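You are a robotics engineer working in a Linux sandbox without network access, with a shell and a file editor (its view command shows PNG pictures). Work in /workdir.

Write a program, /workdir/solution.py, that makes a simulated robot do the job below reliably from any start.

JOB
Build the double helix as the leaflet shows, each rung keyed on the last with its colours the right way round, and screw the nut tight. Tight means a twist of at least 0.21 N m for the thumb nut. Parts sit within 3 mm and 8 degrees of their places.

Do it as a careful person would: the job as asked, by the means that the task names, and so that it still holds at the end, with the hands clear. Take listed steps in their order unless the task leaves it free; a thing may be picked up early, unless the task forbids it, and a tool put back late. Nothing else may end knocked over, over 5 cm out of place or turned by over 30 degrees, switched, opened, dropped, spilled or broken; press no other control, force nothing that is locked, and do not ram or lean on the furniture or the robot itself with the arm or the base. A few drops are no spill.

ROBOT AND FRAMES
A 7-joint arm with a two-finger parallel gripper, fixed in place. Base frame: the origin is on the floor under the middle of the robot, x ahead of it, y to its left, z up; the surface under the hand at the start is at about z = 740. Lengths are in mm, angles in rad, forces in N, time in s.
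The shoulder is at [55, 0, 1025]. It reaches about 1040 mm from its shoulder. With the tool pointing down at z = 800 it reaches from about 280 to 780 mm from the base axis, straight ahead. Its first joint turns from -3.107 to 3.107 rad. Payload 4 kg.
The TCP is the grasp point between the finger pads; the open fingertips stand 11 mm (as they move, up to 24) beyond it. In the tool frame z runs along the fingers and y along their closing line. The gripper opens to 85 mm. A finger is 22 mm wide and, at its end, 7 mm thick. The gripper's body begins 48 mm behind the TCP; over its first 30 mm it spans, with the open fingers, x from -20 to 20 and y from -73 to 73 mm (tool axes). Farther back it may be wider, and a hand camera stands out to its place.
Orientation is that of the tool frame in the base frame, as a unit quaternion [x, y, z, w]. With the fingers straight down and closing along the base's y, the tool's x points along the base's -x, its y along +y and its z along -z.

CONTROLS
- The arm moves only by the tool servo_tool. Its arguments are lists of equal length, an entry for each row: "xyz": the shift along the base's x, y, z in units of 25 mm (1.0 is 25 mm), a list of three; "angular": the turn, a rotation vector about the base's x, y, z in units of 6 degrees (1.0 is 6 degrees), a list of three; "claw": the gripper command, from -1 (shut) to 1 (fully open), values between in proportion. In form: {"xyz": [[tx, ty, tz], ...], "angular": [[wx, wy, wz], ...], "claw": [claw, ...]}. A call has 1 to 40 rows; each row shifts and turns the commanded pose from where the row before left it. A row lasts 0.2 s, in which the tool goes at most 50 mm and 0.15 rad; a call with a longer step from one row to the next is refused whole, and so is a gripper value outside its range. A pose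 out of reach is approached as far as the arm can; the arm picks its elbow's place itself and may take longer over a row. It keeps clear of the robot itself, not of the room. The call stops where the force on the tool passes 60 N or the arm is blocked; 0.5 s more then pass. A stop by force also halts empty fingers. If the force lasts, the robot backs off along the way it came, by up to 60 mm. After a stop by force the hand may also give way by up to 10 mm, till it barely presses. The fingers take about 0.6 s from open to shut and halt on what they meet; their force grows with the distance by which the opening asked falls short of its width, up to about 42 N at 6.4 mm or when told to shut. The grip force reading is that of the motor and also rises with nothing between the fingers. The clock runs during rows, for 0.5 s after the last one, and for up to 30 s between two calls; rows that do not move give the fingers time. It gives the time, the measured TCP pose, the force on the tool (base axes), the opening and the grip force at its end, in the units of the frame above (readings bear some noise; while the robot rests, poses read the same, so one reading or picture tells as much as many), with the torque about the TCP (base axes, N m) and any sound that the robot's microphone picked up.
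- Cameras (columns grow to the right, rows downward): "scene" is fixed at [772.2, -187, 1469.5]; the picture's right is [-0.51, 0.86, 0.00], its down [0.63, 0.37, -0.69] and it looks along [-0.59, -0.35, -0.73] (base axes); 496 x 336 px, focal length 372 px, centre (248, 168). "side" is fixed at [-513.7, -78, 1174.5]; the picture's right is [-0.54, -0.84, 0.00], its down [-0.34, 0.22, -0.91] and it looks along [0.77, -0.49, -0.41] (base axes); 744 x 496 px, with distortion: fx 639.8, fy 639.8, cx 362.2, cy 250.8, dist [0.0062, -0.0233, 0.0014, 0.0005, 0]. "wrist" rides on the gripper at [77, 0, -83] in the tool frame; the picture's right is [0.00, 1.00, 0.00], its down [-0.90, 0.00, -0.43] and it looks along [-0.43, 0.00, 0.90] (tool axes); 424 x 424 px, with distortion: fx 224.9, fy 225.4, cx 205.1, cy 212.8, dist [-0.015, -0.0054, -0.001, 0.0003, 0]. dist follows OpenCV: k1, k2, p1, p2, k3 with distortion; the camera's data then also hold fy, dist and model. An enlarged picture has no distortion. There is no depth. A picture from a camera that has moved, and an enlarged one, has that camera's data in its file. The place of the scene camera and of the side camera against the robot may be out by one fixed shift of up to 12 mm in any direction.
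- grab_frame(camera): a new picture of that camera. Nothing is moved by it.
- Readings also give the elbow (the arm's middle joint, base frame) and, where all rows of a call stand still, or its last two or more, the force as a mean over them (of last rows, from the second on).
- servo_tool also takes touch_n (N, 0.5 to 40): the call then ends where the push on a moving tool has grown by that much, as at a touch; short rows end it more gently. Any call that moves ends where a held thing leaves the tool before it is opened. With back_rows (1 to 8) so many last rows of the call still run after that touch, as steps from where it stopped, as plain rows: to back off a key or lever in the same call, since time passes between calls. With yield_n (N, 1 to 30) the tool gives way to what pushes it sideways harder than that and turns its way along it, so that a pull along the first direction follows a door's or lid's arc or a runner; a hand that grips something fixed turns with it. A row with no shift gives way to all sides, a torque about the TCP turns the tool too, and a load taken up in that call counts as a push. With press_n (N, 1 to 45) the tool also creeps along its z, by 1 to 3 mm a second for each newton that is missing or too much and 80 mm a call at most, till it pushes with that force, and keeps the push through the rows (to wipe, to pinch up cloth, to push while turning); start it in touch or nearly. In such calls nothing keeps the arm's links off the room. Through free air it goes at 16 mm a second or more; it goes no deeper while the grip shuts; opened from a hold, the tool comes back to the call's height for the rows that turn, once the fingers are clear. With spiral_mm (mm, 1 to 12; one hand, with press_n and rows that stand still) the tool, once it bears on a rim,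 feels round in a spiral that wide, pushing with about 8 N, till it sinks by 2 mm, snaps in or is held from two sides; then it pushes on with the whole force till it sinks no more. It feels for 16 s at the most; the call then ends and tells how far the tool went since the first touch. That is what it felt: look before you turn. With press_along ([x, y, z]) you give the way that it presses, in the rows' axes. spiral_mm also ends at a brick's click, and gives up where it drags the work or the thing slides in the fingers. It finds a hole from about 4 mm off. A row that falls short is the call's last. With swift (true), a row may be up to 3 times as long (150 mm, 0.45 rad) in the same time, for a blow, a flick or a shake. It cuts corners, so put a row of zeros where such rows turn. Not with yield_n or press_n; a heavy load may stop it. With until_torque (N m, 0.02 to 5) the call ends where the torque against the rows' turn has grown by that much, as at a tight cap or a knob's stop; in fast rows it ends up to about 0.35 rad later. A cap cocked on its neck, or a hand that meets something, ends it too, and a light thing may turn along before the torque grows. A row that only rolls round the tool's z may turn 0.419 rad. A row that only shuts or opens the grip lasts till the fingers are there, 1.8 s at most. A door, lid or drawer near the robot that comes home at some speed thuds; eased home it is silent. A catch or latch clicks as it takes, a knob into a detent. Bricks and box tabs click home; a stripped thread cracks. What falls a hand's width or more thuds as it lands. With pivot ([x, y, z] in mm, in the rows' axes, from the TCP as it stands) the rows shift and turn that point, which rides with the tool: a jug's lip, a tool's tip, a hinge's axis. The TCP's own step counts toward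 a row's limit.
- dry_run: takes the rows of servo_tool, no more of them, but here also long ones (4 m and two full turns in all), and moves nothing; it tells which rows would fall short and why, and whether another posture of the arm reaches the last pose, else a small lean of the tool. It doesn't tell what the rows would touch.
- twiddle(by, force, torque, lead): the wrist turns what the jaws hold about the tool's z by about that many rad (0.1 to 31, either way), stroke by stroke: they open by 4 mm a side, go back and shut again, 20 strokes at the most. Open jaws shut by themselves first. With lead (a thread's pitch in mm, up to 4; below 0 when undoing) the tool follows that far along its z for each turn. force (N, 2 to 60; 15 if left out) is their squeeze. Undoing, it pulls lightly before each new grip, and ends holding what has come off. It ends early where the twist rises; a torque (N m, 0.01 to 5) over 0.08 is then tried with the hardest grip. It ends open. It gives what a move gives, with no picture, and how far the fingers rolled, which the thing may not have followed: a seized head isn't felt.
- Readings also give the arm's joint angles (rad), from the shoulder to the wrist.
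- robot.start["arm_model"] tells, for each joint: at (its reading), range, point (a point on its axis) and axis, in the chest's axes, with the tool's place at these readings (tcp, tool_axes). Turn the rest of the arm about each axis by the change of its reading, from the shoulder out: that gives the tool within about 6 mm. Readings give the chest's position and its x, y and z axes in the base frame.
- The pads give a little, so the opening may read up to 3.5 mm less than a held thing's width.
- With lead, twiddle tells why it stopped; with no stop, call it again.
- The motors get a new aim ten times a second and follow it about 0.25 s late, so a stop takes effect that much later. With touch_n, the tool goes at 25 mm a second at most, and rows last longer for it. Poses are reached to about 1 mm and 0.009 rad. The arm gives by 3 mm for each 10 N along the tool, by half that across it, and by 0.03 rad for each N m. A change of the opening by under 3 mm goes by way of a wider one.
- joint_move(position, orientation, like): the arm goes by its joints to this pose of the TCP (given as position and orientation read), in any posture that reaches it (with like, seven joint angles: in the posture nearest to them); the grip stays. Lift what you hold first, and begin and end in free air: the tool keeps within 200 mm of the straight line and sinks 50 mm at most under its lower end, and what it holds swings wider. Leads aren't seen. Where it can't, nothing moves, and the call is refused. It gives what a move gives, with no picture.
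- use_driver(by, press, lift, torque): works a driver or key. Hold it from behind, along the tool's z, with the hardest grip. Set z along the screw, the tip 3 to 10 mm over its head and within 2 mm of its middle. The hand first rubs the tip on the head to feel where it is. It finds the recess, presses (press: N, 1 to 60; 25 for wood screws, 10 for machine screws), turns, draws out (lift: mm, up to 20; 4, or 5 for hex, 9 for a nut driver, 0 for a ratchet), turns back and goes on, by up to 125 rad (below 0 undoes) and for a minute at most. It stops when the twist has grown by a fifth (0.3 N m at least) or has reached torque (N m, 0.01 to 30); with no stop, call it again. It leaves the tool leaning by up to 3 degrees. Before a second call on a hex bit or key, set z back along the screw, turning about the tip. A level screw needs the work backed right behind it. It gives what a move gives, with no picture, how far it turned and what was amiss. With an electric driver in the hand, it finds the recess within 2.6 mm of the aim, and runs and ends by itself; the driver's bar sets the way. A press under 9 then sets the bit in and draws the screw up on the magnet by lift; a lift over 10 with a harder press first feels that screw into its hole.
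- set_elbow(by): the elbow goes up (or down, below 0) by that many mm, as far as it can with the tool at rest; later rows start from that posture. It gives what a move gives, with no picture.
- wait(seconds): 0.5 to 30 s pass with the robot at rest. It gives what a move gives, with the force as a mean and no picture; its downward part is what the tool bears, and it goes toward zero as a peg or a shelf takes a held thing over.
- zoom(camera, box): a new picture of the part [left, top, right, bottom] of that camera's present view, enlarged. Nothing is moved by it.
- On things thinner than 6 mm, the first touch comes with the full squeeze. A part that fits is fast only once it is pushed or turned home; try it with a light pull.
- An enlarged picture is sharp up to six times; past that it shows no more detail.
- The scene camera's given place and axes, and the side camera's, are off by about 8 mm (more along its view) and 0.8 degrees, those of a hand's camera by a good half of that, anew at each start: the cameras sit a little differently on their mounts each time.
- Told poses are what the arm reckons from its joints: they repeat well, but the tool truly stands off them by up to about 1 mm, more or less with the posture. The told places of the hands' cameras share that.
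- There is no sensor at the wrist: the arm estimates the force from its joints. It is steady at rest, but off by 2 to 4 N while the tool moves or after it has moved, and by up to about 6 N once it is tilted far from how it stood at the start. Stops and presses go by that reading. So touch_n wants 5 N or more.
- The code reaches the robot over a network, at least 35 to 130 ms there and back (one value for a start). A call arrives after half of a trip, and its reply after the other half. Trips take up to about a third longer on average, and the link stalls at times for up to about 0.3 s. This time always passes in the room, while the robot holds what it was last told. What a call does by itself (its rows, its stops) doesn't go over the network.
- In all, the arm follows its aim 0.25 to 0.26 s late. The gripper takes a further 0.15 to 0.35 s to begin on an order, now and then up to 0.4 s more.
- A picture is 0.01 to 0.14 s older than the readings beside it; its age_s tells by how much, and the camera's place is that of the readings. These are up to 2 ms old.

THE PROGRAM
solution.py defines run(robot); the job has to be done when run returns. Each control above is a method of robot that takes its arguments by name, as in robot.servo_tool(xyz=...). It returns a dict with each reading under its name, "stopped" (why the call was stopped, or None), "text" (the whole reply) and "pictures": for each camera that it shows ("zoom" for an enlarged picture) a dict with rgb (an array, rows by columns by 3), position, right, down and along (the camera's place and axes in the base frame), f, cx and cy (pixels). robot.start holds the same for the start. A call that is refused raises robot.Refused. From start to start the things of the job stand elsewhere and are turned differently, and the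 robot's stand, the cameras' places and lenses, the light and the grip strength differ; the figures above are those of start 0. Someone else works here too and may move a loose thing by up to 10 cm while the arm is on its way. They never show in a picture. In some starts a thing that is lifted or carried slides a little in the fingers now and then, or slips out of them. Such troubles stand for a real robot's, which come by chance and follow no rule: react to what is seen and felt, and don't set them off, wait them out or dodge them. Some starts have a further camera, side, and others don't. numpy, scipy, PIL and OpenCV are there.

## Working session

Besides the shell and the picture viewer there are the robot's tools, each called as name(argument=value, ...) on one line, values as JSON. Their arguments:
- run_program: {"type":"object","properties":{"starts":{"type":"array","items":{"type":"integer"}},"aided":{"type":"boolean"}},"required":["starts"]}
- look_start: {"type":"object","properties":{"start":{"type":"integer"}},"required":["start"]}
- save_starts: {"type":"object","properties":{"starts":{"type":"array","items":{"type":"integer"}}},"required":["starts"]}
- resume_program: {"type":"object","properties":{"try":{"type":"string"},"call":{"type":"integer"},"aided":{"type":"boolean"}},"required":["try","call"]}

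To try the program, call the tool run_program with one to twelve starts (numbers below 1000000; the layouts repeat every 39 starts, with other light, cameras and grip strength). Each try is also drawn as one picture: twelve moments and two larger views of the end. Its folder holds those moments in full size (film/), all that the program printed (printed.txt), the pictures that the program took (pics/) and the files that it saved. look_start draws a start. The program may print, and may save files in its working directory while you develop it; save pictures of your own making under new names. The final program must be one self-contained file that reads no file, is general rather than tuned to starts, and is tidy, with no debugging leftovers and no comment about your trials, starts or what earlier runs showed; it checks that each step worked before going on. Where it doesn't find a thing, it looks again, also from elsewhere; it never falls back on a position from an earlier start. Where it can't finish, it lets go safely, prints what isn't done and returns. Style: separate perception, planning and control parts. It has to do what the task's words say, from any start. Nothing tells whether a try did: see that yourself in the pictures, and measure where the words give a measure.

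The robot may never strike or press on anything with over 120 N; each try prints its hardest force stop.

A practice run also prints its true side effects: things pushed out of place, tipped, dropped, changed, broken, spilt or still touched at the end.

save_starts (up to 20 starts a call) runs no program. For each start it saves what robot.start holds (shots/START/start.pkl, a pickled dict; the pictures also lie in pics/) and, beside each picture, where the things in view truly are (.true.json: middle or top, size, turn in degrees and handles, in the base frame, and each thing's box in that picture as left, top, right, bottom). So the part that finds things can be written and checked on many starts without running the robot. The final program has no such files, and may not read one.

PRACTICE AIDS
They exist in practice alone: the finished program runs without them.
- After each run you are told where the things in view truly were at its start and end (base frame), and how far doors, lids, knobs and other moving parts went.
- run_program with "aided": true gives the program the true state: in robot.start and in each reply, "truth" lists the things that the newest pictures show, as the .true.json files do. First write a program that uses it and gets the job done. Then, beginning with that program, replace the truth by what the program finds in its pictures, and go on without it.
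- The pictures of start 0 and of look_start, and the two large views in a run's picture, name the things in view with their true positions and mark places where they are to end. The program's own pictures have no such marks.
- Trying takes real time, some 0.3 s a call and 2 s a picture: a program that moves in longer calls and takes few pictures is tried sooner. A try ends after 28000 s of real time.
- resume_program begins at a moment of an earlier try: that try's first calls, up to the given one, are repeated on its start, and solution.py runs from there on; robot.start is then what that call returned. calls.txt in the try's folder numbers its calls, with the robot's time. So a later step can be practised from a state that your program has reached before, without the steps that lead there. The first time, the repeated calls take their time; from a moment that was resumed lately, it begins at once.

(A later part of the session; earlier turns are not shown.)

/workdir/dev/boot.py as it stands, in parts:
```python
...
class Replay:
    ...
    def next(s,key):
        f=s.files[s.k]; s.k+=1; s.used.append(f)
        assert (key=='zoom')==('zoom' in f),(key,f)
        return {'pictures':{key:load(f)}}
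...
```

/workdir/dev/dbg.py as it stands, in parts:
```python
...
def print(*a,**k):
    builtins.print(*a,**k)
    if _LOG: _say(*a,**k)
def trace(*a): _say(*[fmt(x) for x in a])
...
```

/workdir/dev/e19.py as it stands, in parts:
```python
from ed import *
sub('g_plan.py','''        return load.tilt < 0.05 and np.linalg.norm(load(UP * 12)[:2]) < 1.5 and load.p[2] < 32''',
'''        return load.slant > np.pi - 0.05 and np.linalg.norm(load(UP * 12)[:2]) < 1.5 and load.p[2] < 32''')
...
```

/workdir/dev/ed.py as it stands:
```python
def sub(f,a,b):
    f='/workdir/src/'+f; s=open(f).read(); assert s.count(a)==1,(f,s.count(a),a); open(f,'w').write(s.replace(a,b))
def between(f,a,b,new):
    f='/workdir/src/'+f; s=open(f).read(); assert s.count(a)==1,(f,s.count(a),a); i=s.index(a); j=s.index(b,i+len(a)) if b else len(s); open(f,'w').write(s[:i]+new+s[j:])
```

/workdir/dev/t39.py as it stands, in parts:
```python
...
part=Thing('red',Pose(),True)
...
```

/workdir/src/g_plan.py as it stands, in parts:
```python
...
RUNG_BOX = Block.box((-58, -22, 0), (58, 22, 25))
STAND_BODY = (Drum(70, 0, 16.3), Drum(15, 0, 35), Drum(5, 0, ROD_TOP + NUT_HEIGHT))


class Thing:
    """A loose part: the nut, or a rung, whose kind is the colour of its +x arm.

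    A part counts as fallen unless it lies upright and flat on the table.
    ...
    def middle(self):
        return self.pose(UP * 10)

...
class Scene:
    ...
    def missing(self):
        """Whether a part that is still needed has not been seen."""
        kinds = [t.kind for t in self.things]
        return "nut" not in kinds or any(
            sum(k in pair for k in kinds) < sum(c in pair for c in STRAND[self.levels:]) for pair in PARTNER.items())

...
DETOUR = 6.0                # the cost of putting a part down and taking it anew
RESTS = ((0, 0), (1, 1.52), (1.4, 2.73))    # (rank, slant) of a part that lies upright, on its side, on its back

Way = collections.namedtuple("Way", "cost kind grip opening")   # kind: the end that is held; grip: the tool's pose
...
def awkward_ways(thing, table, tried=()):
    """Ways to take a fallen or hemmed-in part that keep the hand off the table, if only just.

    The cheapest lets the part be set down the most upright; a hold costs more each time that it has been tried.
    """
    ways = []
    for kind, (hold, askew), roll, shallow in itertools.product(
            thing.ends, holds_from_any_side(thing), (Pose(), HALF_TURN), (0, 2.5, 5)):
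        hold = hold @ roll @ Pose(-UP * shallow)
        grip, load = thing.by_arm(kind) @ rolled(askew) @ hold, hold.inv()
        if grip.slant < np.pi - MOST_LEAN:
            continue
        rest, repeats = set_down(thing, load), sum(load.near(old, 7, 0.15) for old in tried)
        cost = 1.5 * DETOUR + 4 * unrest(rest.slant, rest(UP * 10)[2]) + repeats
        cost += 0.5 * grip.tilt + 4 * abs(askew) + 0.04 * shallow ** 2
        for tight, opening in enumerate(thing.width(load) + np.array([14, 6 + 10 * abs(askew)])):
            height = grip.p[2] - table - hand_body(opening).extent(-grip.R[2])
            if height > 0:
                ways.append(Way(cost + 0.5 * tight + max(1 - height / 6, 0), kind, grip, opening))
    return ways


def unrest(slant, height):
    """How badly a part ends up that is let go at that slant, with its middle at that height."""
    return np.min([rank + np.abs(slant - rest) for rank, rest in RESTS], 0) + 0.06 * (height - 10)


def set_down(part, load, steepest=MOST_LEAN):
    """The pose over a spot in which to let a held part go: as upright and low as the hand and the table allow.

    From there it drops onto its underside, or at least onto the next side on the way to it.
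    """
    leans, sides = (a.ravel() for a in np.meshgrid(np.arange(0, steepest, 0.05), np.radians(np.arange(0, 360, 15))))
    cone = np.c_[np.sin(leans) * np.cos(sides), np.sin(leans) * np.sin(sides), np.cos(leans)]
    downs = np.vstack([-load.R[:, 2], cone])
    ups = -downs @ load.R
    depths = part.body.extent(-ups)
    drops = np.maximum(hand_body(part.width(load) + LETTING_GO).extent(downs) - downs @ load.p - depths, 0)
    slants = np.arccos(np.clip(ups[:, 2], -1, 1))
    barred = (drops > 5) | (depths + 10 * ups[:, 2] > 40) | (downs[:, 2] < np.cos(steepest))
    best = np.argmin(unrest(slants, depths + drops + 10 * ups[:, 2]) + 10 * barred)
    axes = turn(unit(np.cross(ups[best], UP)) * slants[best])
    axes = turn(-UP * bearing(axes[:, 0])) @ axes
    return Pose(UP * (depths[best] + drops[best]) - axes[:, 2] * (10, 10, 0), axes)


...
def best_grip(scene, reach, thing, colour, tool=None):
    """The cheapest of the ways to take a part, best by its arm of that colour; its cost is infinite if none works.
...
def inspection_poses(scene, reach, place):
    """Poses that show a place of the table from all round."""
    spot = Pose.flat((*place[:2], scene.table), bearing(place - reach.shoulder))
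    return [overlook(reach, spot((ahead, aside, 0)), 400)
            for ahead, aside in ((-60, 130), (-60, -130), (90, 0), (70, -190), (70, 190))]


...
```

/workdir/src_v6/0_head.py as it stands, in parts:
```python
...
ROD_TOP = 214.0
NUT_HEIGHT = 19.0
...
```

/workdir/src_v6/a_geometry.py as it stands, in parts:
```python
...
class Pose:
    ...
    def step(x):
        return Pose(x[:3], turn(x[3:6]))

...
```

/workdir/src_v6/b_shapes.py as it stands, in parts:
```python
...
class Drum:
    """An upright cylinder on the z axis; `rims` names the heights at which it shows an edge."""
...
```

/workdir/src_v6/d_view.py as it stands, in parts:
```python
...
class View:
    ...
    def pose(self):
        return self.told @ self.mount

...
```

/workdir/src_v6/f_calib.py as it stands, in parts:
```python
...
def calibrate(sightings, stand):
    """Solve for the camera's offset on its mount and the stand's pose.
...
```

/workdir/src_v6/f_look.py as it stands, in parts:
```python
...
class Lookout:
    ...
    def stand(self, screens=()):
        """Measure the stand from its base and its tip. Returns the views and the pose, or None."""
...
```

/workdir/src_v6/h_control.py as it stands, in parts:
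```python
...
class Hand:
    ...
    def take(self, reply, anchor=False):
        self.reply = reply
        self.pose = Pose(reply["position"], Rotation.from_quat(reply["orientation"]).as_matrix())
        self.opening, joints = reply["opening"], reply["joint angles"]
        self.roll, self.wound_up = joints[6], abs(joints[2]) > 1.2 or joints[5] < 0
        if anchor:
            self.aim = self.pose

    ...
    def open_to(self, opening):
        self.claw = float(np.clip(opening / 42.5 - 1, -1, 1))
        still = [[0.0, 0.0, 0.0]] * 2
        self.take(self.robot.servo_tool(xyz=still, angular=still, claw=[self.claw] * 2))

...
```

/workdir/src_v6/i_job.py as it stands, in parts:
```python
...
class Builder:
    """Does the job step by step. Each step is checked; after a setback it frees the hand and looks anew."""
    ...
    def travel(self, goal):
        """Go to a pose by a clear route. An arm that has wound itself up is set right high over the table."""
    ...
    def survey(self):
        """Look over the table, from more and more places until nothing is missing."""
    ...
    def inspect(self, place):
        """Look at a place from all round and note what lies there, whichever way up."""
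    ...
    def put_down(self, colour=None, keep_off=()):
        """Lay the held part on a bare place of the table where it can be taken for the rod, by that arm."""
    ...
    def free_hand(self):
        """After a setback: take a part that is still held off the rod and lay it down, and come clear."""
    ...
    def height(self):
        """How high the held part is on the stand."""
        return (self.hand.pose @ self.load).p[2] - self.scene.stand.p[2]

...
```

```bash
cd /workdir && cat > dev/e20.py <<'EOF'
from ed import *
sub('g_plan.py','''RESTS = ((0, 0), (1, 1.52), (1.4, 2.73))    # (rank, slant) of a part that lies upright, on its side, on its back
''','')
sub('g_plan.py','''STAND_BODY = (Drum(70, 0, 16.3), Drum(15, 0, 35), Drum(5, 0, ROD_TOP + NUT_HEIGHT))
''','''STAND_BODY = (Drum(70, 0, 16.3), Drum(15, 0, 35), Drum(5, 0, ROD_TOP + NUT_HEIGHT))

# How a part can lie on the table, as (trouble, slant): upright, on its side and on its back.
RUNG_RESTS = ((0, 0), (1, 1.52), (1.4, 2.73))
NUT_RESTS = ((0, 0), (1, np.pi / 2), (2, np.pi))
''')
between('g_plan.py','def unrest(','def set_down(','''def unrest(part, slant, height):
    """How badly a part ends up that is let go at that slant, with its middle at that height."""
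    rests = NUT_RESTS if part.kind == "nut" else RUNG_RESTS
    return np.min([trouble + np.abs(slant - rest) for trouble, rest in rests], 0) + 0.06 * (height - 10)


''')
sub('g_plan.py','4 * unrest(rest.slant,','4 * unrest(thing, rest.slant,')
sub('g_plan.py','np.argmin(unrest(slants,','np.argmin(unrest(part, slants,')
EOF
PYTHONPATH=dev python dev/e20.py; dev/build.sh dev/dbg.py; python dev/t39.py | tail -20
cat > dev/x12.py <<'EOF'
REAL=unrest
def one(b,thing,rule,f):
    global unrest
    scene=b.scene
    unrest=f
    try:
        before=thing.pose.slant
        if f is not REAL: scene.tried=[]
        b.take(thing,thing.kind); load=b.load
        b.put_down(); laid=scene.things[-1]
    finally:
        unrest=REAL
    if f is not REAL: scene.tried=[]
    b.travel(inspection_poses(scene,b.reach,laid.middle)[0]); b.hand.open_to(85)
    things=b.inspect(laid.middle); b.stale=scene.missing()
    near=min(things,key=lambda t:np.linalg.norm(t.middle-laid.middle),default=None)
    trace('CYCLE',thing.kind,rule,'from %.0f'%np.degrees(before),'let go %.0f com %.1f'%(np.degrees(laid.pose.slant),laid.middle[2]-scene.table),
          'none' if near is None else 'to %.0f moved %.0f'%(np.degrees(near.pose.slant),np.linalg.norm((near.middle-laid.middle)[:2])),load,'missing' if b.stale else '')
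def drill(b,cycles,nut=False,leave=False):
    scene=b.scene
    rng=np.random.default_rng(int(abs(scene.stand.p[0])*100))
    want='back'
    for cycle in range(cycles):
        try:
            if b.held is not None or b.hand.claw==-1:
                b.free_hand(); b.stale=True
            if b.stale: b.survey()
            thing=next((t for t in scene.things if t.fallen and (t.kind=='nut')==nut and t.pose.slant>0.5 and best_grip(scene,b.reach,t,t.kind).grip is not None),None)
            if thing is None:
                if cycle>cycles-3: return
                want='back'
                thing=min((t for t in scene.things if (t.kind=='nut')==nut),key=lambda t:best_grip(scene,b.reach,t,t.kind).cost+rng.random())
                one(b,thing,'to side',lambda p,s,h:abs(s-1.57)+0.03*(h-10))
            elif thing.pose.slant<2 and want=='back':
                one(b,thing,'to back',lambda p,s,h:abs(s-3.14)+0.03*(h-10))
            else:
                if leave: return
                want='up'
                one(b,thing,'real',REAL)
        except b.mishaps as e:
            print('Setback',e); b.stale=True
def run(robot):
    b=Builder(robot); scene=b.scene
    b.survey(); b.calibrate()
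    for _ in range(30):
        if scene.levels>=3: break
        try: b.step()
        except b.mishaps as e:
            print('Setback',e); b.stale=True
    drill(b,8)
    drill(b,5,nut=True)
EOF
dev/build.sh dev/dbg.py dev/x12.py
```

```text
side 0.7 <0.6 -7.5 9.3|-48.6 -4.6 -0.0> 48.821088221549324 15.835811558805881
side 0.4 <0.2 -9.9 15.1|-84.0 -8.1 -0.0> 84.29914114881439 16.126626200586564
nut back 408 0.18531346321105957
  15.50 nut tilt 30 open 45 h 2.2 load <-6.0 -0.0 10.0|-29.1 -7.3 -103.1> rest 90 com 15.6
  15.50 nut tilt 30 open 45 h 2.2 load <-6.0 -0.0 10.0|-29.1 7.3 -76.9> rest 90 com 15.6
  15.50 nut tilt 30 open 45 h 2.2 load <-6.0 0.0 10.0|29.1 7.3 76.9> rest 90 com 15.6
  15.61 nut tilt 30 open 45 h 0.0 load <-6.0 0.0 7.5|8.3 -28.8 162.8> rest 90 com 15.6
  15.61 nut tilt 30 open 45 h 0.0 load <-6.0 -0.0 7.5|-8.3 -28.8 -162.8> rest 90 com 15.6
  15.88 nut tilt 30 open 45 h 4.3 load <-6.0 -0.0 12.5|-22.0 20.4 -49.1> rest 90 com 15.6
  15.88 nut tilt 30 open 45 h 4.3 load <-6.0 -0.0 12.5|-22.0 -20.4 -130.9> rest 90 com 15.6
  15.88 nut tilt 30 open 45 h 4.3 load <-6.0 0.0 12.5|8.3 28.8 17.2> rest 90 com 15.6
nut side 132 0.14162898063659668
  9.26 nut tilt 30 open 45 h 8.5 load <-10.4 -0.0 23.9|22.1 -55.9 -28.2> rest 0 com 10.0
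  9.64 nut tilt 45 open 45 h 8.8 load <8.5 0.0 28.8|13.8 -42.8 159.2> rest 0 com 10.0
  9.89 nut tilt 45 open 37 h 6.1 load <-8.5 -0.0 26.3|13.8 -42.8 -20.8> rest 0 com 10.0
  10.26 nut tilt 30 open 45 h 12.8 load <-10.4 -0.0 28.9|22.1 -55.9 -28.2> rest 0 com 10.0
  10.40 nut tilt 30 open 45 h 8.5 load <10.4 0.0 23.9|22.1 -55.9 151.8> rest 11 com 11.5
  10.84 nut tilt 15 open 37 h 8.7 load <-11.6 -0.0 21.0|38.5 -65.3 -46.0> rest 12 com 11.6
  11.09 nut tilt 15 open 37 h 11.2 load <-11.6 -0.0 23.5|38.5 -65.3 -46.0> rest 12 com 11.6
  11.67 nut tilt 15 open 45 h 10.0 load <11.6 -0.0 21.0|38.5 -65.3 134.0> rest 26 com 12.9
```

run_program(starts=[0,1,2,3,4,5,6,7,8,9,11,12])

```text
start 0: the program ran to its end; ended at 947 s after 621 calls; force stops 0; side effects: none; picture: runs/046_start0/film.png
truly, at the start (base frame, mm): helix stand middle [178.0, -559.0, 847.0], turned -75.0 degrees; red and yellow rung middle [282.0, -351.0, 752.0], turned 82.0 degrees; green and blue rung middle [-152.0, -507.0, 752.0], turned -149.0 degrees; red and yellow rung middle [23.0, -546.0, 753.0], turned -89.0 degrees; green and blue rung middle [550.0, -512.0, 753.0], turned -75.0 degrees; green and blue rung middle [176.0, -363.0, 753.0], turned -20.0 degrees; red and yellow rung middle [311.0, -576.0, 753.0], turned 95.0 degrees; green and blue rung middle [18.0, -367.0, 753.0], turned 120.0 degrees; red and yellow rung middle [-46.0, -586.0, 753.0], turned -98.0 degrees; red and yellow rung middle [402.0, -553.0, 753.0], turned -86.0 degrees; green and blue rung middle [417.0, -370.0, 753.0], turned -81.0 degrees; thumb nut middle [375.0, -681.0, 749.0], turned 58.0 degrees; helix leaflet middle [68.0, -816.0, 873.0], turned 166.0 degrees
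truly, at the end (base frame, mm): helix stand middle [178.0, -560.0, 847.0], turned -75.0 degrees; red and yellow rung middle [178.0, -560.0, 778.0], turned -76.0 degrees; green and blue rung middle [-152.0, -507.0, 752.0], turned -149.0 degrees; red and yellow rung middle [286.0, -366.0, 753.0], turned -93.0 degrees; green and blue rung middle [550.0, -512.0, 753.0], turned -75.0 degrees; green and blue rung middle [351.0, -405.0, 753.0], turned -93.0 degrees; red and yellow rung middle [178.0, -560.0, 812.0], turned 177.0 degrees; green and blue rung middle [178.0, -560.0, 795.0], turned -41.0 degrees; red and yellow rung middle [-46.0, -586.0, 753.0], turned -98.0 degrees; red and yellow rung middle [402.0, -553.0, 753.0], turned -86.0 degrees; green and blue rung middle [417.0, -370.0, 753.0], turned -81.0 degrees; thumb nut middle [-22.0, -458.0, 755.0], turned 92.0 degrees; helix leaflet middle [68.0, -816.0, 873.0], turned 166.0 degrees

start 1: the program ran to its end; ended at 817 s after 538 calls; force stops 0; side effects: none; picture: runs/046_start1/film.png
truly, at the start (base frame, mm): helix stand middle [77.0, -396.0, 847.0], turned 87.0 degrees; red and yellow rung middle [213.0, -369.0, 753.0], turned -94.0 degrees; green and blue rung middle [-213.0, -458.0, 753.0], turned 91.0 degrees; red and yellow rung middle [-12.0, -562.0, 753.0], turned -99.0 degrees; green and blue rung middle [423.0, -351.0, 752.0], turned -135.0 degrees; green and blue rung middle [-54.0, -400.0, 753.0], turned -86.0 degrees; red and yellow rung middle [162.0, -567.0, 753.0], turned 89.0 degrees; green and blue rung middle [-131.0, -355.0, 753.0], turned 101.0 degrees; red and yellow rung middle [-102.0, -558.0, 753.0], turned -100.0 degrees; red and yellow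 rung middle [286.0, -539.0, 753.0], turned -77.0 degrees; green and blue rung middle [312.0, -389.0, 753.0], turned -105.0 degrees; thumb nut middle [361.0, -494.0, 749.0], turned -55.0 degrees
truly, at the end (base frame, mm): helix stand middle [77.0, -396.0, 847.0], turned 87.0 degrees; red and yellow rung middle [78.0, -396.0, 812.0], turned -21.0 degrees; green and blue rung middle [77.0, -396.0, 795.0], turned 123.0 degrees; red and yellow rung middle [77.0, -396.0, 778.0], turned 87.0 degrees; green and blue rung middle [87.0, -537.0, 753.0], turned -123.0 degrees; green and blue rung middle [-54.0, -400.0, 753.0], turned -86.0 degrees; red and yellow rung middle [166.0, -565.0, 753.0], turned 69.0 degrees; green and blue rung middle [-131.0, -355.0, 753.0], turned 101.0 degrees; red and yellow rung middle [-102.0, -558.0, 753.0], turned -100.0 degrees; red and yellow rung middle [286.0, -539.0, 753.0], turned -77.0 degrees; green and blue rung middle [270.0, -386.0, 753.0], turned -67.0 degrees; thumb nut middle [359.0, -367.0, 749.0], turned 167.0 degrees; short thermometer middle [635.0, -607.0, 848.0], turned 180.0 degrees; drilled block middle [635.0, -640.0, 762.0], turned -180.0 degrees

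start 2: the program ran to its end; ended at 558 s after 364 calls; force stops 0; side effects: hx rung is still touched; picture: runs/046_start2/film.png
truly, at the start (base frame, mm): helix stand middle [184.0, -646.0, 847.0], turned 4.0 degrees; red and yellow rung middle [209.0, -478.0, 753.0], turned -109.0 degrees; green and blue rung middle [-133.0, -615.0, 753.0], turned 58.0 degrees; red and yellow rung middle [37.0, -647.0, 753.0], turned -104.0 degrees; green and blue rung middle [477.0, -543.0, 752.0], turned -102.0 degrees; green and blue rung middle [59.0, -500.0, 753.0], turned -103.0 degrees; red and yellow rung middle [307.0, -634.0, 753.0], turned 81.0 degrees; green and blue rung middle [-67.0, -471.0, 753.0], turned 101.0 degrees; red and yellow rung middle [-40.0, -650.0, 753.0], turned -93.0 degrees; red and yellow rung middle [387.0, -654.0, 753.0], turned -84.0 degrees; green and blue rung middle [319.0, -474.0, 753.0], turned -76.0 degrees; thumb nut middle [469.0, -712.0, 749.0], turned 24.0 degrees
truly, at the end (base frame, mm): helix stand middle [184.0, -646.0, 847.0], turned 4.0 degrees; red and yellow rung middle [199.0, -479.0, 753.0], turned -141.0 degrees; green and blue rung middle [-133.0, -615.0, 753.0], turned 58.0 degrees; red and yellow rung middle [185.0, -646.0, 778.0], turned 4.0 degrees; green and blue rung middle [477.0, -543.0, 752.0], turned -102.0 degrees; green and blue rung middle [184.0, -647.0, 795.0], turned 40.0 degrees; red and yellow rung middle [316.0, -529.0, 802.0], turned 93.0 degrees; green and blue rung middle [-67.0, -471.0, 753.0], turned 101.0 degrees; red and yellow rung middle [185.0, -646.0, 812.0], turned -104.0 degrees; red and yellow rung middle [387.0, -654.0, 753.0], turned -84.0 degrees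; green and blue rung middle [15.0, -559.0, 753.0], turned 87.0 degrees; thumb nut middle [469.0, -712.0, 749.0], turned 24.0 degrees; helix leaflet middle [106.0, -861.0, 873.0], turned -175.0 degrees
Setback there is no room to lay the red and yellow rung down
Setback there is no room to lay the red and yellow rung down
Setback there is no room to lay the red and yellow rung down
Setback there is no room to lay the red and yellow rung down
Setback there is no room to lay the red and yellow rung down
Setback there is no room to lay the red and yellow rung down
Setback there is no room to lay the red and yellow rung down
Setback there is no room to lay the red and yellow rung down

start 3: the program ran to its end; ended at 330 s after 248 calls; force stops 0; side effects: hx rung is still touched; picture: runs/046_start3/film.png
truly, at the start (base frame, mm): helix stand middle [122.0, -459.0, 847.0], turned -97.0 degrees; red and yellow rung middle [258.0, -404.0, 753.0], turned -76.0 degrees; green and blue rung middle [-201.0, -480.0, 752.0], turned 167.0 degrees; red and yellow rung middle [49.0, -670.0, 753.0], turned -82.0 degrees; green and blue rung middle [415.0, -447.0, 753.0], turned 101.0 degrees; green and blue rung middle [-21.0, -444.0, 753.0], turned -84.0 degrees; red and yellow rung middle [153.0, -669.0, 753.0], turned 119.0 degrees; green and blue rung middle [-91.0, -424.0, 753.0], turned 86.0 degrees; red and yellow rung middle [-80.0, -641.0, 753.0], turned -118.0 degrees; red and yellow rung middle [331.0, -651.0, 753.0], turned -70.0 degrees; green and blue rung middle [331.0, -497.0, 753.0], turned -89.0 degrees; thumb nut middle [453.0, -573.0, 749.0], turned 29.0 degrees
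truly, at the end (base frame, mm): helix stand middle [122.0, -459.0, 847.0], turned -97.0 degrees; red and yellow rung middle [258.0, -404.0, 753.0], turned -76.0 degrees; green and blue rung middle [-201.0, -480.0, 752.0], turned 167.0 degrees; red and yellow rung middle [121.0, -458.0, 812.0], turned 155.0 degrees; green and blue rung middle [32.0, -514.0, 783.0], turned -85.0 degrees; green and blue rung middle [122.0, -459.0, 795.0], turned -62.0 degrees; red and yellow rung middle [122.0, -458.0, 778.0], turned -97.0 degrees; green and blue rung middle [-91.0, -424.0, 753.0], turned 86.0 degrees; red and yellow rung middle [-80.0, -641.0, 753.0], turned -118.0 degrees; red and yellow rung middle [331.0, -651.0, 753.0], turned -70.0 degrees; green and blue rung middle [331.0, -497.0, 753.0], turned -89.0 degrees; thumb nut middle [453.0, -573.0, 749.0], turned 29.0 degrees; helix leaflet middle [182.0, -874.0, 873.0], turned 172.0 degrees
Setback there is no room to lay the green and blue rung down
Setback there is no room to lay the green and blue rung down
Setback there is no room to lay the green and blue rung down
Setback there is no room to lay the green and blue rung down
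Setback there is no room to lay the green and blue rung down
Setback there is no room to lay the green and blue rung down
Setback there is no room to lay the green and blue rung down
Setback there is no room to lay the green and blue rung down
Setback there is no room to lay the green and blue rung down
Setback there is no room to lay the green and blue rung down
Setback there is no room to lay the green and blue rung down

start 4: the program ran to its end; ended at 1002 s after 623 calls; force stops 0; side effects: none; picture: runs/046_start4/film.png
truly, at the start (base frame, mm): helix stand middle [554.0, -394.0, 847.0], turned -39.0 degrees; red and yellow rung middle [529.0, -177.0, 753.0], turned -43.0 degrees; green and blue rung middle [239.0, -538.0, 752.0], turned -38.0 degrees; red and yellow rung middle [433.0, -464.0, 753.0], turned -47.0 degrees; green and blue rung middle [677.0, -35.0, 753.0], turned 115.0 degrees; green and blue rung middle [372.0, -334.0, 753.0], turned -10.0 degrees; red and yellow rung middle [660.0, -321.0, 753.0], turned 133.0 degrees; green and blue rung middle [246.0, -404.0, 753.0], turned 145.0 degrees; red and yellow rung middle [368.0, -508.0, 753.0], turned -33.0 degrees; red and yellow rung middle [712.0, -215.0, 753.0], turned -26.0 degrees; green and blue rung middle [574.0, -118.0, 753.0], turned -45.0 degrees; thumb nut middle [770.0, -85.0, 749.0], turned 115.0 degrees
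truly, at the end (base frame, mm): helix stand middle [528.0, -411.0, 847.0], turned -39.0 degrees; red and yellow rung middle [574.0, -281.0, 755.0], turned 142.0 degrees; green and blue rung middle [451.0, -220.0, 752.0], turned 149.0 degrees; red and yellow rung middle [529.0, -411.0, 778.0], turned -39.0 degrees; green and blue rung middle [677.0, -35.0, 753.0], turned 115.0 degrees; green and blue rung middle [372.0, -334.0, 753.0], turned -10.0 degrees; red and yellow rung middle [528.0, -410.0, 812.0], turned -147.0 degrees; green and blue rung middle [529.0, -410.0, 795.0], turned -3.0 degrees; red and yellow rung middle [368.0, -508.0, 753.0], turned -33.0 degrees; red and yellow rung middle [712.0, -215.0, 753.0], turned -26.0 degrees; green and blue rung middle [574.0, -118.0, 753.0], turned -45.0 degrees; thumb nut middle [251.0, -461.0, 749.0], turned -162.0 degrees
Setback the fingers have closed: the yellow and red rung is out of them
Setback the fingers have closed: the green and blue rung is out of them

start 5: the program ran to its end; ended at 545 s after 378 calls; force stops 0; side effects: hx rung is still touched; picture: runs/046_start5/film.png
truly, at the start (base frame, mm): helix stand middle [441.0, -276.0, 847.0], turned -118.0 degrees; red and yellow rung middle [330.0, -101.0, 752.0], turned -71.0 degrees; green and blue rung middle [120.0, -368.0, 753.0], turned 152.0 degrees; red and yellow rung middle [342.0, -376.0, 753.0], turned -46.0 degrees; green and blue rung middle [521.0, 59.0, 753.0], turned 125.0 degrees; green and blue rung middle [233.0, -224.0, 753.0], turned -41.0 degrees; red and yellow rung middle [565.0, -216.0, 753.0], turned 132.0 degrees; green and blue rung middle [183.0, -287.0, 753.0], turned 144.0 degrees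; red and yellow rung middle [308.0, -478.0, 753.0], turned -35.0 degrees; red and yellow rung middle [646.0, -158.0, 753.0], turned -43.0 degrees; green and blue rung middle [420.0, -49.0, 753.0], turned -39.0 degrees; thumb nut middle [655.0, -5.0, 749.0], turned 130.0 degrees; helix leaflet middle [586.0, -519.0, 873.0], turned -145.0 degrees
truly, at the end (base frame, mm): helix stand middle [441.0, -276.0, 847.0], turned -118.0 degrees; red and yellow rung middle [441.0, -276.0, 778.0], turned -116.0 degrees; green and blue rung middle [120.0, -368.0, 753.0], turned 152.0 degrees; red and yellow rung middle [383.0, -171.0, 782.0], turned 156.0 degrees; green and blue rung middle [521.0, 59.0, 753.0], turned 125.0 degrees; green and blue rung middle [506.0, -65.0, 753.0], turned -1.0 degrees; red and yellow rung middle [441.0, -276.0, 812.0], turned 138.0 degrees; green and blue rung middle [183.0, -287.0, 753.0], turned 144.0 degrees; red and yellow rung middle [308.0, -478.0, 753.0], turned -35.0 degrees; red and yellow rung middle [646.0, -158.0, 753.0], turned -43.0 degrees; green and blue rung middle [441.0, -276.0, 795.0], turned -78.0 degrees; thumb nut middle [655.0, -5.0, 749.0], turned 130.0 degrees; helix leaflet middle [586.0, -519.0, 873.0], turned -145.0 degrees
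Setback there is no room to lay the red and yellow rung down
Setback there is no room to lay the red and yellow rung down
Setback there is no room to lay the red and yellow rung down
Setback there is no room to lay the red and yellow rung down
Setback there is no room to lay the red and yellow rung down
Setback there is no room to lay the red and yellow rung down
Setback there is no room to lay the red and yellow rung down
Setback there is no room to lay the red and yellow rung down

start 6: the program ran to its end; ended at 1577 s after 913 calls; force stops 0; side effects: none; picture: runs/046_start6/film.png
truly, at the start (base frame, mm): helix stand middle [216.0, -550.0, 847.0], turned -83.0 degrees; red and yellow rung middle [251.0, -364.0, 753.0], turned -57.0 degrees; green and blue rung middle [-90.0, -483.0, 753.0], turned 114.0 degrees; red and yellow rung middle [81.0, -534.0, 753.0], turned -97.0 degrees; green and blue rung middle [510.0, -392.0, 753.0], turned 92.0 degrees; green and blue rung middle [143.0, -395.0, 753.0], turned -90.0 degrees; red and yellow rung middle [351.0, -498.0, 753.0], turned 94.0 degrees; green and blue rung middle [45.0, -365.0, 753.0], turned 66.0 degrees; red and yellow rung middle [-3.0, -553.0, 753.0], turned -90.0 degrees; red and yellow rung middle [474.0, -560.0, 753.0], turned -119.0 degrees; green and blue rung middle [379.0, -354.0, 753.0], turned -108.0 degrees; thumb nut middle [589.0, -460.0, 749.0], turned -137.0 degrees
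truly, at the end (base frame, mm): helix stand middle [216.0, -550.0, 847.0], turned -83.0 degrees; red and yellow rung middle [217.0, -550.0, 812.0], turned 169.0 degrees; green and blue rung middle [-90.0, -483.0, 753.0], turned 114.0 degrees; red and yellow rung middle [81.0, -534.0, 753.0], turned -97.0 degrees; green and blue rung middle [510.0, -392.0, 753.0], turned 92.0 degrees; green and blue rung middle [216.0, -550.0, 795.0], turned -47.0 degrees; red and yellow rung middle [351.0, -498.0, 753.0], turned 94.0 degrees; green and blue rung middle [40.0, -410.0, 753.0], turned -168.0 degrees; red and yellow rung middle [219.0, -416.0, 753.0], turned 35.0 degrees; red and yellow rung middle [216.0, -551.0, 778.0], turned -82.0 degrees; green and blue rung middle [379.0, -354.0, 753.0], turned -108.0 degrees; thumb nut middle [112.0, -387.0, 754.0], turned 117.0 degrees
Setback the blue and green rung has slid in the fingers
Setback the fingers have closed: the nut is out of them

start 7: the program ran to its end; ended at 438 s after 292 calls; force stops 0; side effects: hx rung is still touched; picture: runs/046_start7/film.png
truly, at the start (base frame, mm): helix stand middle [168.0, -537.0, 847.0], turned -170.0 degrees; red and yellow rung middle [312.0, -459.0, 753.0], turned -93.0 degrees; green and blue rung middle [-163.0, -547.0, 753.0], turned 89.0 degrees; red and yellow rung middle [40.0, -602.0, 753.0], turned -100.0 degrees; green and blue rung middle [519.0, -477.0, 753.0], turned 119.0 degrees; green and blue rung middle [40.0, -441.0, 753.0], turned -94.0 degrees; red and yellow rung middle [302.0, -601.0, 753.0], turned 83.0 degrees; green and blue rung middle [-70.0, -410.0, 753.0], turned 64.0 degrees; red and yellow rung middle [-38.0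, -721.0, 753.0], turned -88.0 degrees; red and yellow rung middle [376.0, -594.0, 753.0], turned -95.0 degrees; green and blue rung middle [388.0, -409.0, 753.0], turned -78.0 degrees; thumb nut middle [556.0, -591.0, 749.0], turned 103.0 degrees; helix leaflet middle [284.0, -801.0, 873.0], turned 173.0 degrees
truly, at the end (base frame, mm): helix stand middle [168.0, -537.0, 847.0], turned -170.0 degrees; red and yellow rung middle [189.0, -436.0, 779.0], turned 130.0 degrees; green and blue rung middle [-163.0, -547.0, 753.0], turned 89.0 degrees; red and yellow rung middle [168.0, -537.0, 778.0], turned -170.0 degrees; green and blue rung middle [519.0, -477.0, 753.0], turned 119.0 degrees; green and blue rung middle [168.0, -537.0, 795.0], turned -134.0 degrees; red and yellow rung middle [168.0, -536.0, 812.0], turned 81.0 degrees; green and blue rung middle [-70.0, -410.0, 753.0], turned 64.0 degrees; red and yellow rung middle [-38.0, -721.0, 753.0], turned -88.0 degrees; red and yellow rung middle [376.0, -594.0, 753.0], turned -95.0 degrees; green and blue rung middle [388.0, -409.0, 753.0], turned -78.0 degrees; thumb nut middle [556.0, -591.0, 749.0], turned 103.0 degrees; helix leaflet middle [284.0, -801.0, 873.0], turned 173.0 degrees
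Setback there is no room to lay the red and yellow rung down
Setback there is no room to lay the red and yellow rung down
Setback there is no room to lay the red and yellow rung down
Setback there is no room to lay the red and yellow rung down
Setback there is no room to lay the red and yellow rung down
Setback there is no room to lay the red and yellow rung down
Setback there is no room to lay the red and yellow rung down
Setback there is no room to lay the red and yellow rung down
Setback there is no room to lay the red and yellow rung down
Setback there is no room to lay the red and yellow rung down

start 8: the program ran to its end; ended at 999 s after 628 calls; force stops 0; side effects: none; picture: runs/046_start8/film.png
truly, at the start (base frame, mm): helix stand middle [233.0, -564.0, 847.0], turned -178.0 degrees; red and yellow rung middle [265.0, -413.0, 753.0], turned -98.0 degrees; green and blue rung middle [-80.0, -447.0, 753.0], turned 115.0 degrees; red and yellow rung middle [93.0, -615.0, 753.0], turned -85.0 degrees; green and blue rung middle [539.0, -511.0, 753.0], turned 99.0 degrees; green and blue rung middle [99.0, -421.0, 753.0], turned -107.0 degrees; red and yellow rung middle [357.0, -567.0, 753.0], turned 90.0 degrees; green and blue rung middle [20.0, -467.0, 753.0], turned 86.0 degrees; red and yellow rung middle [13.0, -606.0, 753.0], turned -87.0 degrees; red and yellow rung middle [471.0, -656.0, 753.0], turned -71.0 degrees; green and blue rung middle [363.0, -432.0, 753.0], turned -77.0 degrees; thumb nut middle [385.0, -699.0, 749.0], turned -143.0 degrees
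truly, at the end (base frame, mm): helix stand middle [239.0, -639.0, 847.0], turned -178.0 degrees; red and yellow rung middle [240.0, -639.0, 778.0], turned -178.0 degrees; green and blue rung middle [-80.0, -447.0, 753.0], turned 115.0 degrees; red and yellow rung middle [239.0, -639.0, 812.0], turned 74.0 degrees; green and blue rung middle [539.0, -511.0, 753.0], turned 99.0 degrees; green and blue rung middle [121.0, -448.0, 753.0], turned -99.0 degrees; red and yellow rung middle [357.0, -567.0, 753.0], turned 90.0 degrees; green and blue rung middle [239.0, -639.0, 795.0], turned -142.0 degrees; red and yellow rung middle [13.0, -606.0, 753.0], turned -87.0 degrees; red and yellow rung middle [471.0, -656.0, 753.0], turned -71.0 degrees; green and blue rung middle [232.0, -439.0, 753.0], turned 55.0 degrees; thumb nut middle [79.0, -579.0, 749.0], turned -179.0 degrees; helix leaflet middle [91.0, -875.0, 873.0], turned -164.0 degrees
Setback the stand has been moved

start 9: the program ran to its end; ended at 944 s after 617 calls; force stops 0; side effects: none; picture: runs/046_start9/film.png
truly, at the start (base frame, mm): helix stand middle [462.0, -352.0, 847.0], turned -140.0 degrees; red and yellow rung middle [392.0, -189.0, 753.0], turned -59.0 degrees; green and blue rung middle [192.0, -502.0, 752.0], turned -43.0 degrees; red and yellow rung middle [391.0, -445.0, 753.0], turned -45.0 degrees; green and blue rung middle [686.0, -97.0, 753.0], turned 145.0 degrees; green and blue rung middle [282.0, -311.0, 753.0], turned -54.0 degrees; red and yellow rung middle [551.0, -262.0, 753.0], turned 129.0 degrees; green and blue rung middle [225.0, -388.0, 753.0], turned 112.0 degrees; red and yellow rung middle [351.0, -552.0, 753.0], turned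 -55.0 degrees; red and yellow rung middle [639.0, -206.0, 753.0], turned -34.0 degrees; green and blue rung middle [521.0, -76.0, 753.0], turned -88.0 degrees; thumb nut middle [644.0, 1.0, 749.0], turned 31.0 degrees; helix leaflet middle [651.0, -443.0, 873.0], turned -135.0 degrees
truly, at the end (base frame, mm): helix stand middle [470.0, -346.0, 847.0], turned -142.0 degrees; red and yellow rung middle [470.0, -346.0, 812.0], turned 110.0 degrees; green and blue rung middle [372.0, -245.0, 753.0], turned 86.0 degrees; red and yellow rung middle [470.0, -346.0, 778.0], turned -142.0 degrees; green and blue rung middle [686.0, -97.0, 753.0], turned 145.0 degrees; green and blue rung middle [282.0, -311.0, 753.0], turned -54.0 degrees; red and yellow rung middle [551.0, -262.0, 753.0], turned 129.0 degrees; green and blue rung middle [470.0, -346.0, 795.0], turned -106.0 degrees; red and yellow rung middle [351.0, -552.0, 753.0], turned -55.0 degrees; red and yellow rung middle [639.0, -206.0, 753.0], turned -34.0 degrees; green and blue rung middle [517.0, -97.0, 753.0], turned -59.0 degrees; thumb nut middle [221.0, -471.0, 749.0], turned 60.0 degrees
Setback the green and blue rung is not seen in the fingers

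start 11: the program ran to its end; ended at 659 s after 458 calls; force stops 0; side effects: hx rung is still touched; picture: runs/046_start11/film.png
truly, at the start (base frame, mm): helix stand middle [133.0, -528.0, 847.0], turned -82.0 degrees; red and yellow rung middle [260.0, -540.0, 753.0], turned -91.0 degrees; green and blue rung middle [-186.0, -631.0, 753.0], turned 82.0 degrees; red and yellow rung middle [41.0, -716.0, 752.0], turned -164.0 degrees; green and blue rung middle [433.0, -581.0, 753.0], turned 94.0 degrees; green and blue rung middle [-7.0, -535.0, 753.0], turned -71.0 degrees; red and yellow rung middle [258.0, -684.0, 753.0], turned 90.0 degrees; green and blue rung middle [-116.0, -548.0, 753.0], turned 91.0 degrees; red and yellow rung middle [-95.0, -690.0, 753.0], turned -86.0 degrees; red and yellow rung middle [334.0, -765.0, 753.0], turned -94.0 degrees; green and blue rung middle [349.0, -506.0, 753.0], turned -107.0 degrees; thumb nut middle [473.0, -691.0, 749.0], turned 108.0 degrees
truly, at the end (base frame, mm): helix stand middle [133.0, -528.0, 847.0], turned -82.0 degrees; red and yellow rung middle [133.0, -529.0, 778.0], turned -83.0 degrees; green and blue rung middle [-186.0, -631.0, 753.0], turned 82.0 degrees; red and yellow rung middle [41.0, -716.0, 752.0], turned -164.0 degrees; green and blue rung middle [433.0, -581.0, 753.0], turned 94.0 degrees; green and blue rung middle [133.0, -529.0, 795.0], turned -46.0 degrees; red and yellow rung middle [258.0, -684.0, 753.0], turned 90.0 degrees; green and blue rung middle [-116.0, -548.0, 753.0], turned 91.0 degrees; red and yellow rung middle [132.0, -528.0, 812.0], turned 170.0 degrees; red and yellow rung middle [334.0, -765.0, 753.0], turned -94.0 degrees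; green and blue rung middle [41.0, -581.0, 789.0], turned -84.0 degrees; thumb nut middle [473.0, -691.0, 749.0], turned 108.0 degrees; helix leaflet middle [51.0, -885.0, 873.0], turned 176.0 degrees
Setback the fingers have closed: the blue and green rung is out of them
Setback the green and blue rung is not as it was seen
Setback there is no room to lay the green and blue rung down
Setback there is no room to lay the green and blue rung down
Setback there is no room to lay the green and blue rung down
Setback there is no room to lay the green and blue rung down
Setback there is no room to lay the green and blue rung down
Setback there is no room to lay the green and blue rung down
Setback there is no room to lay the green and blue rung down
Setback there is no room to lay the green and blue rung down

start 12: the program ran to its end; ended at 781 s after 522 calls; force stops 0; side effects: none; picture: runs/046_start12/film.png
truly, at the start (base frame, mm): helix stand middle [181.0, -592.0, 847.0], turned 101.0 degrees; red and yellow rung middle [258.0, -414.0, 753.0], turned -117.0 degrees; green and blue rung middle [-116.0, -464.0, 752.0], turned 79.0 degrees; red and yellow rung middle [44.0, -574.0, 753.0], turned -82.0 degrees; green and blue rung middle [458.0, -426.0, 753.0], turned 87.0 degrees; green and blue rung middle [58.0, -433.0, 752.0], turned -175.0 degrees; red and yellow rung middle [307.0, -607.0, 753.0], turned 87.0 degrees; green and blue rung middle [-44.0, -445.0, 753.0], turned 91.0 degrees; red and yellow rung middle [-44.0, -644.0, 753.0], turned -88.0 degrees; red and yellow rung middle [399.0, -581.0, 753.0], turned -91.0 degrees; green and blue rung middle [362.0, -397.0, 753.0], turned -91.0 degrees; thumb nut middle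 [462.0, -584.0, 749.0], turned -179.0 degrees
truly, at the end (base frame, mm): helix stand middle [181.0, -592.0, 847.0], turned 101.0 degrees; red and yellow rung middle [258.0, -414.0, 753.0], turned -117.0 degrees; green and blue rung middle [-116.0, -464.0, 752.0], turned 79.0 degrees; red and yellow rung middle [44.0, -574.0, 753.0], turned -82.0 degrees; green and blue rung middle [458.0, -426.0, 753.0], turned 87.0 degrees; green and blue rung middle [181.0, -592.0, 795.0], turned 138.0 degrees; red and yellow rung middle [181.0, -593.0, 778.0], turned 102.0 degrees; green and blue rung middle [-44.0, -445.0, 753.0], turned 91.0 degrees; red and yellow rung middle [-44.0, -644.0, 753.0], turned -88.0 degrees; red and yellow rung middle [180.0, -592.0, 812.0], turned -8.0 degrees; green and blue rung middle [350.0, -475.0, 753.0], turned -90.0 degrees; thumb nut middle [160.0, -462.0, 749.0], turned -81.0 degrees
```

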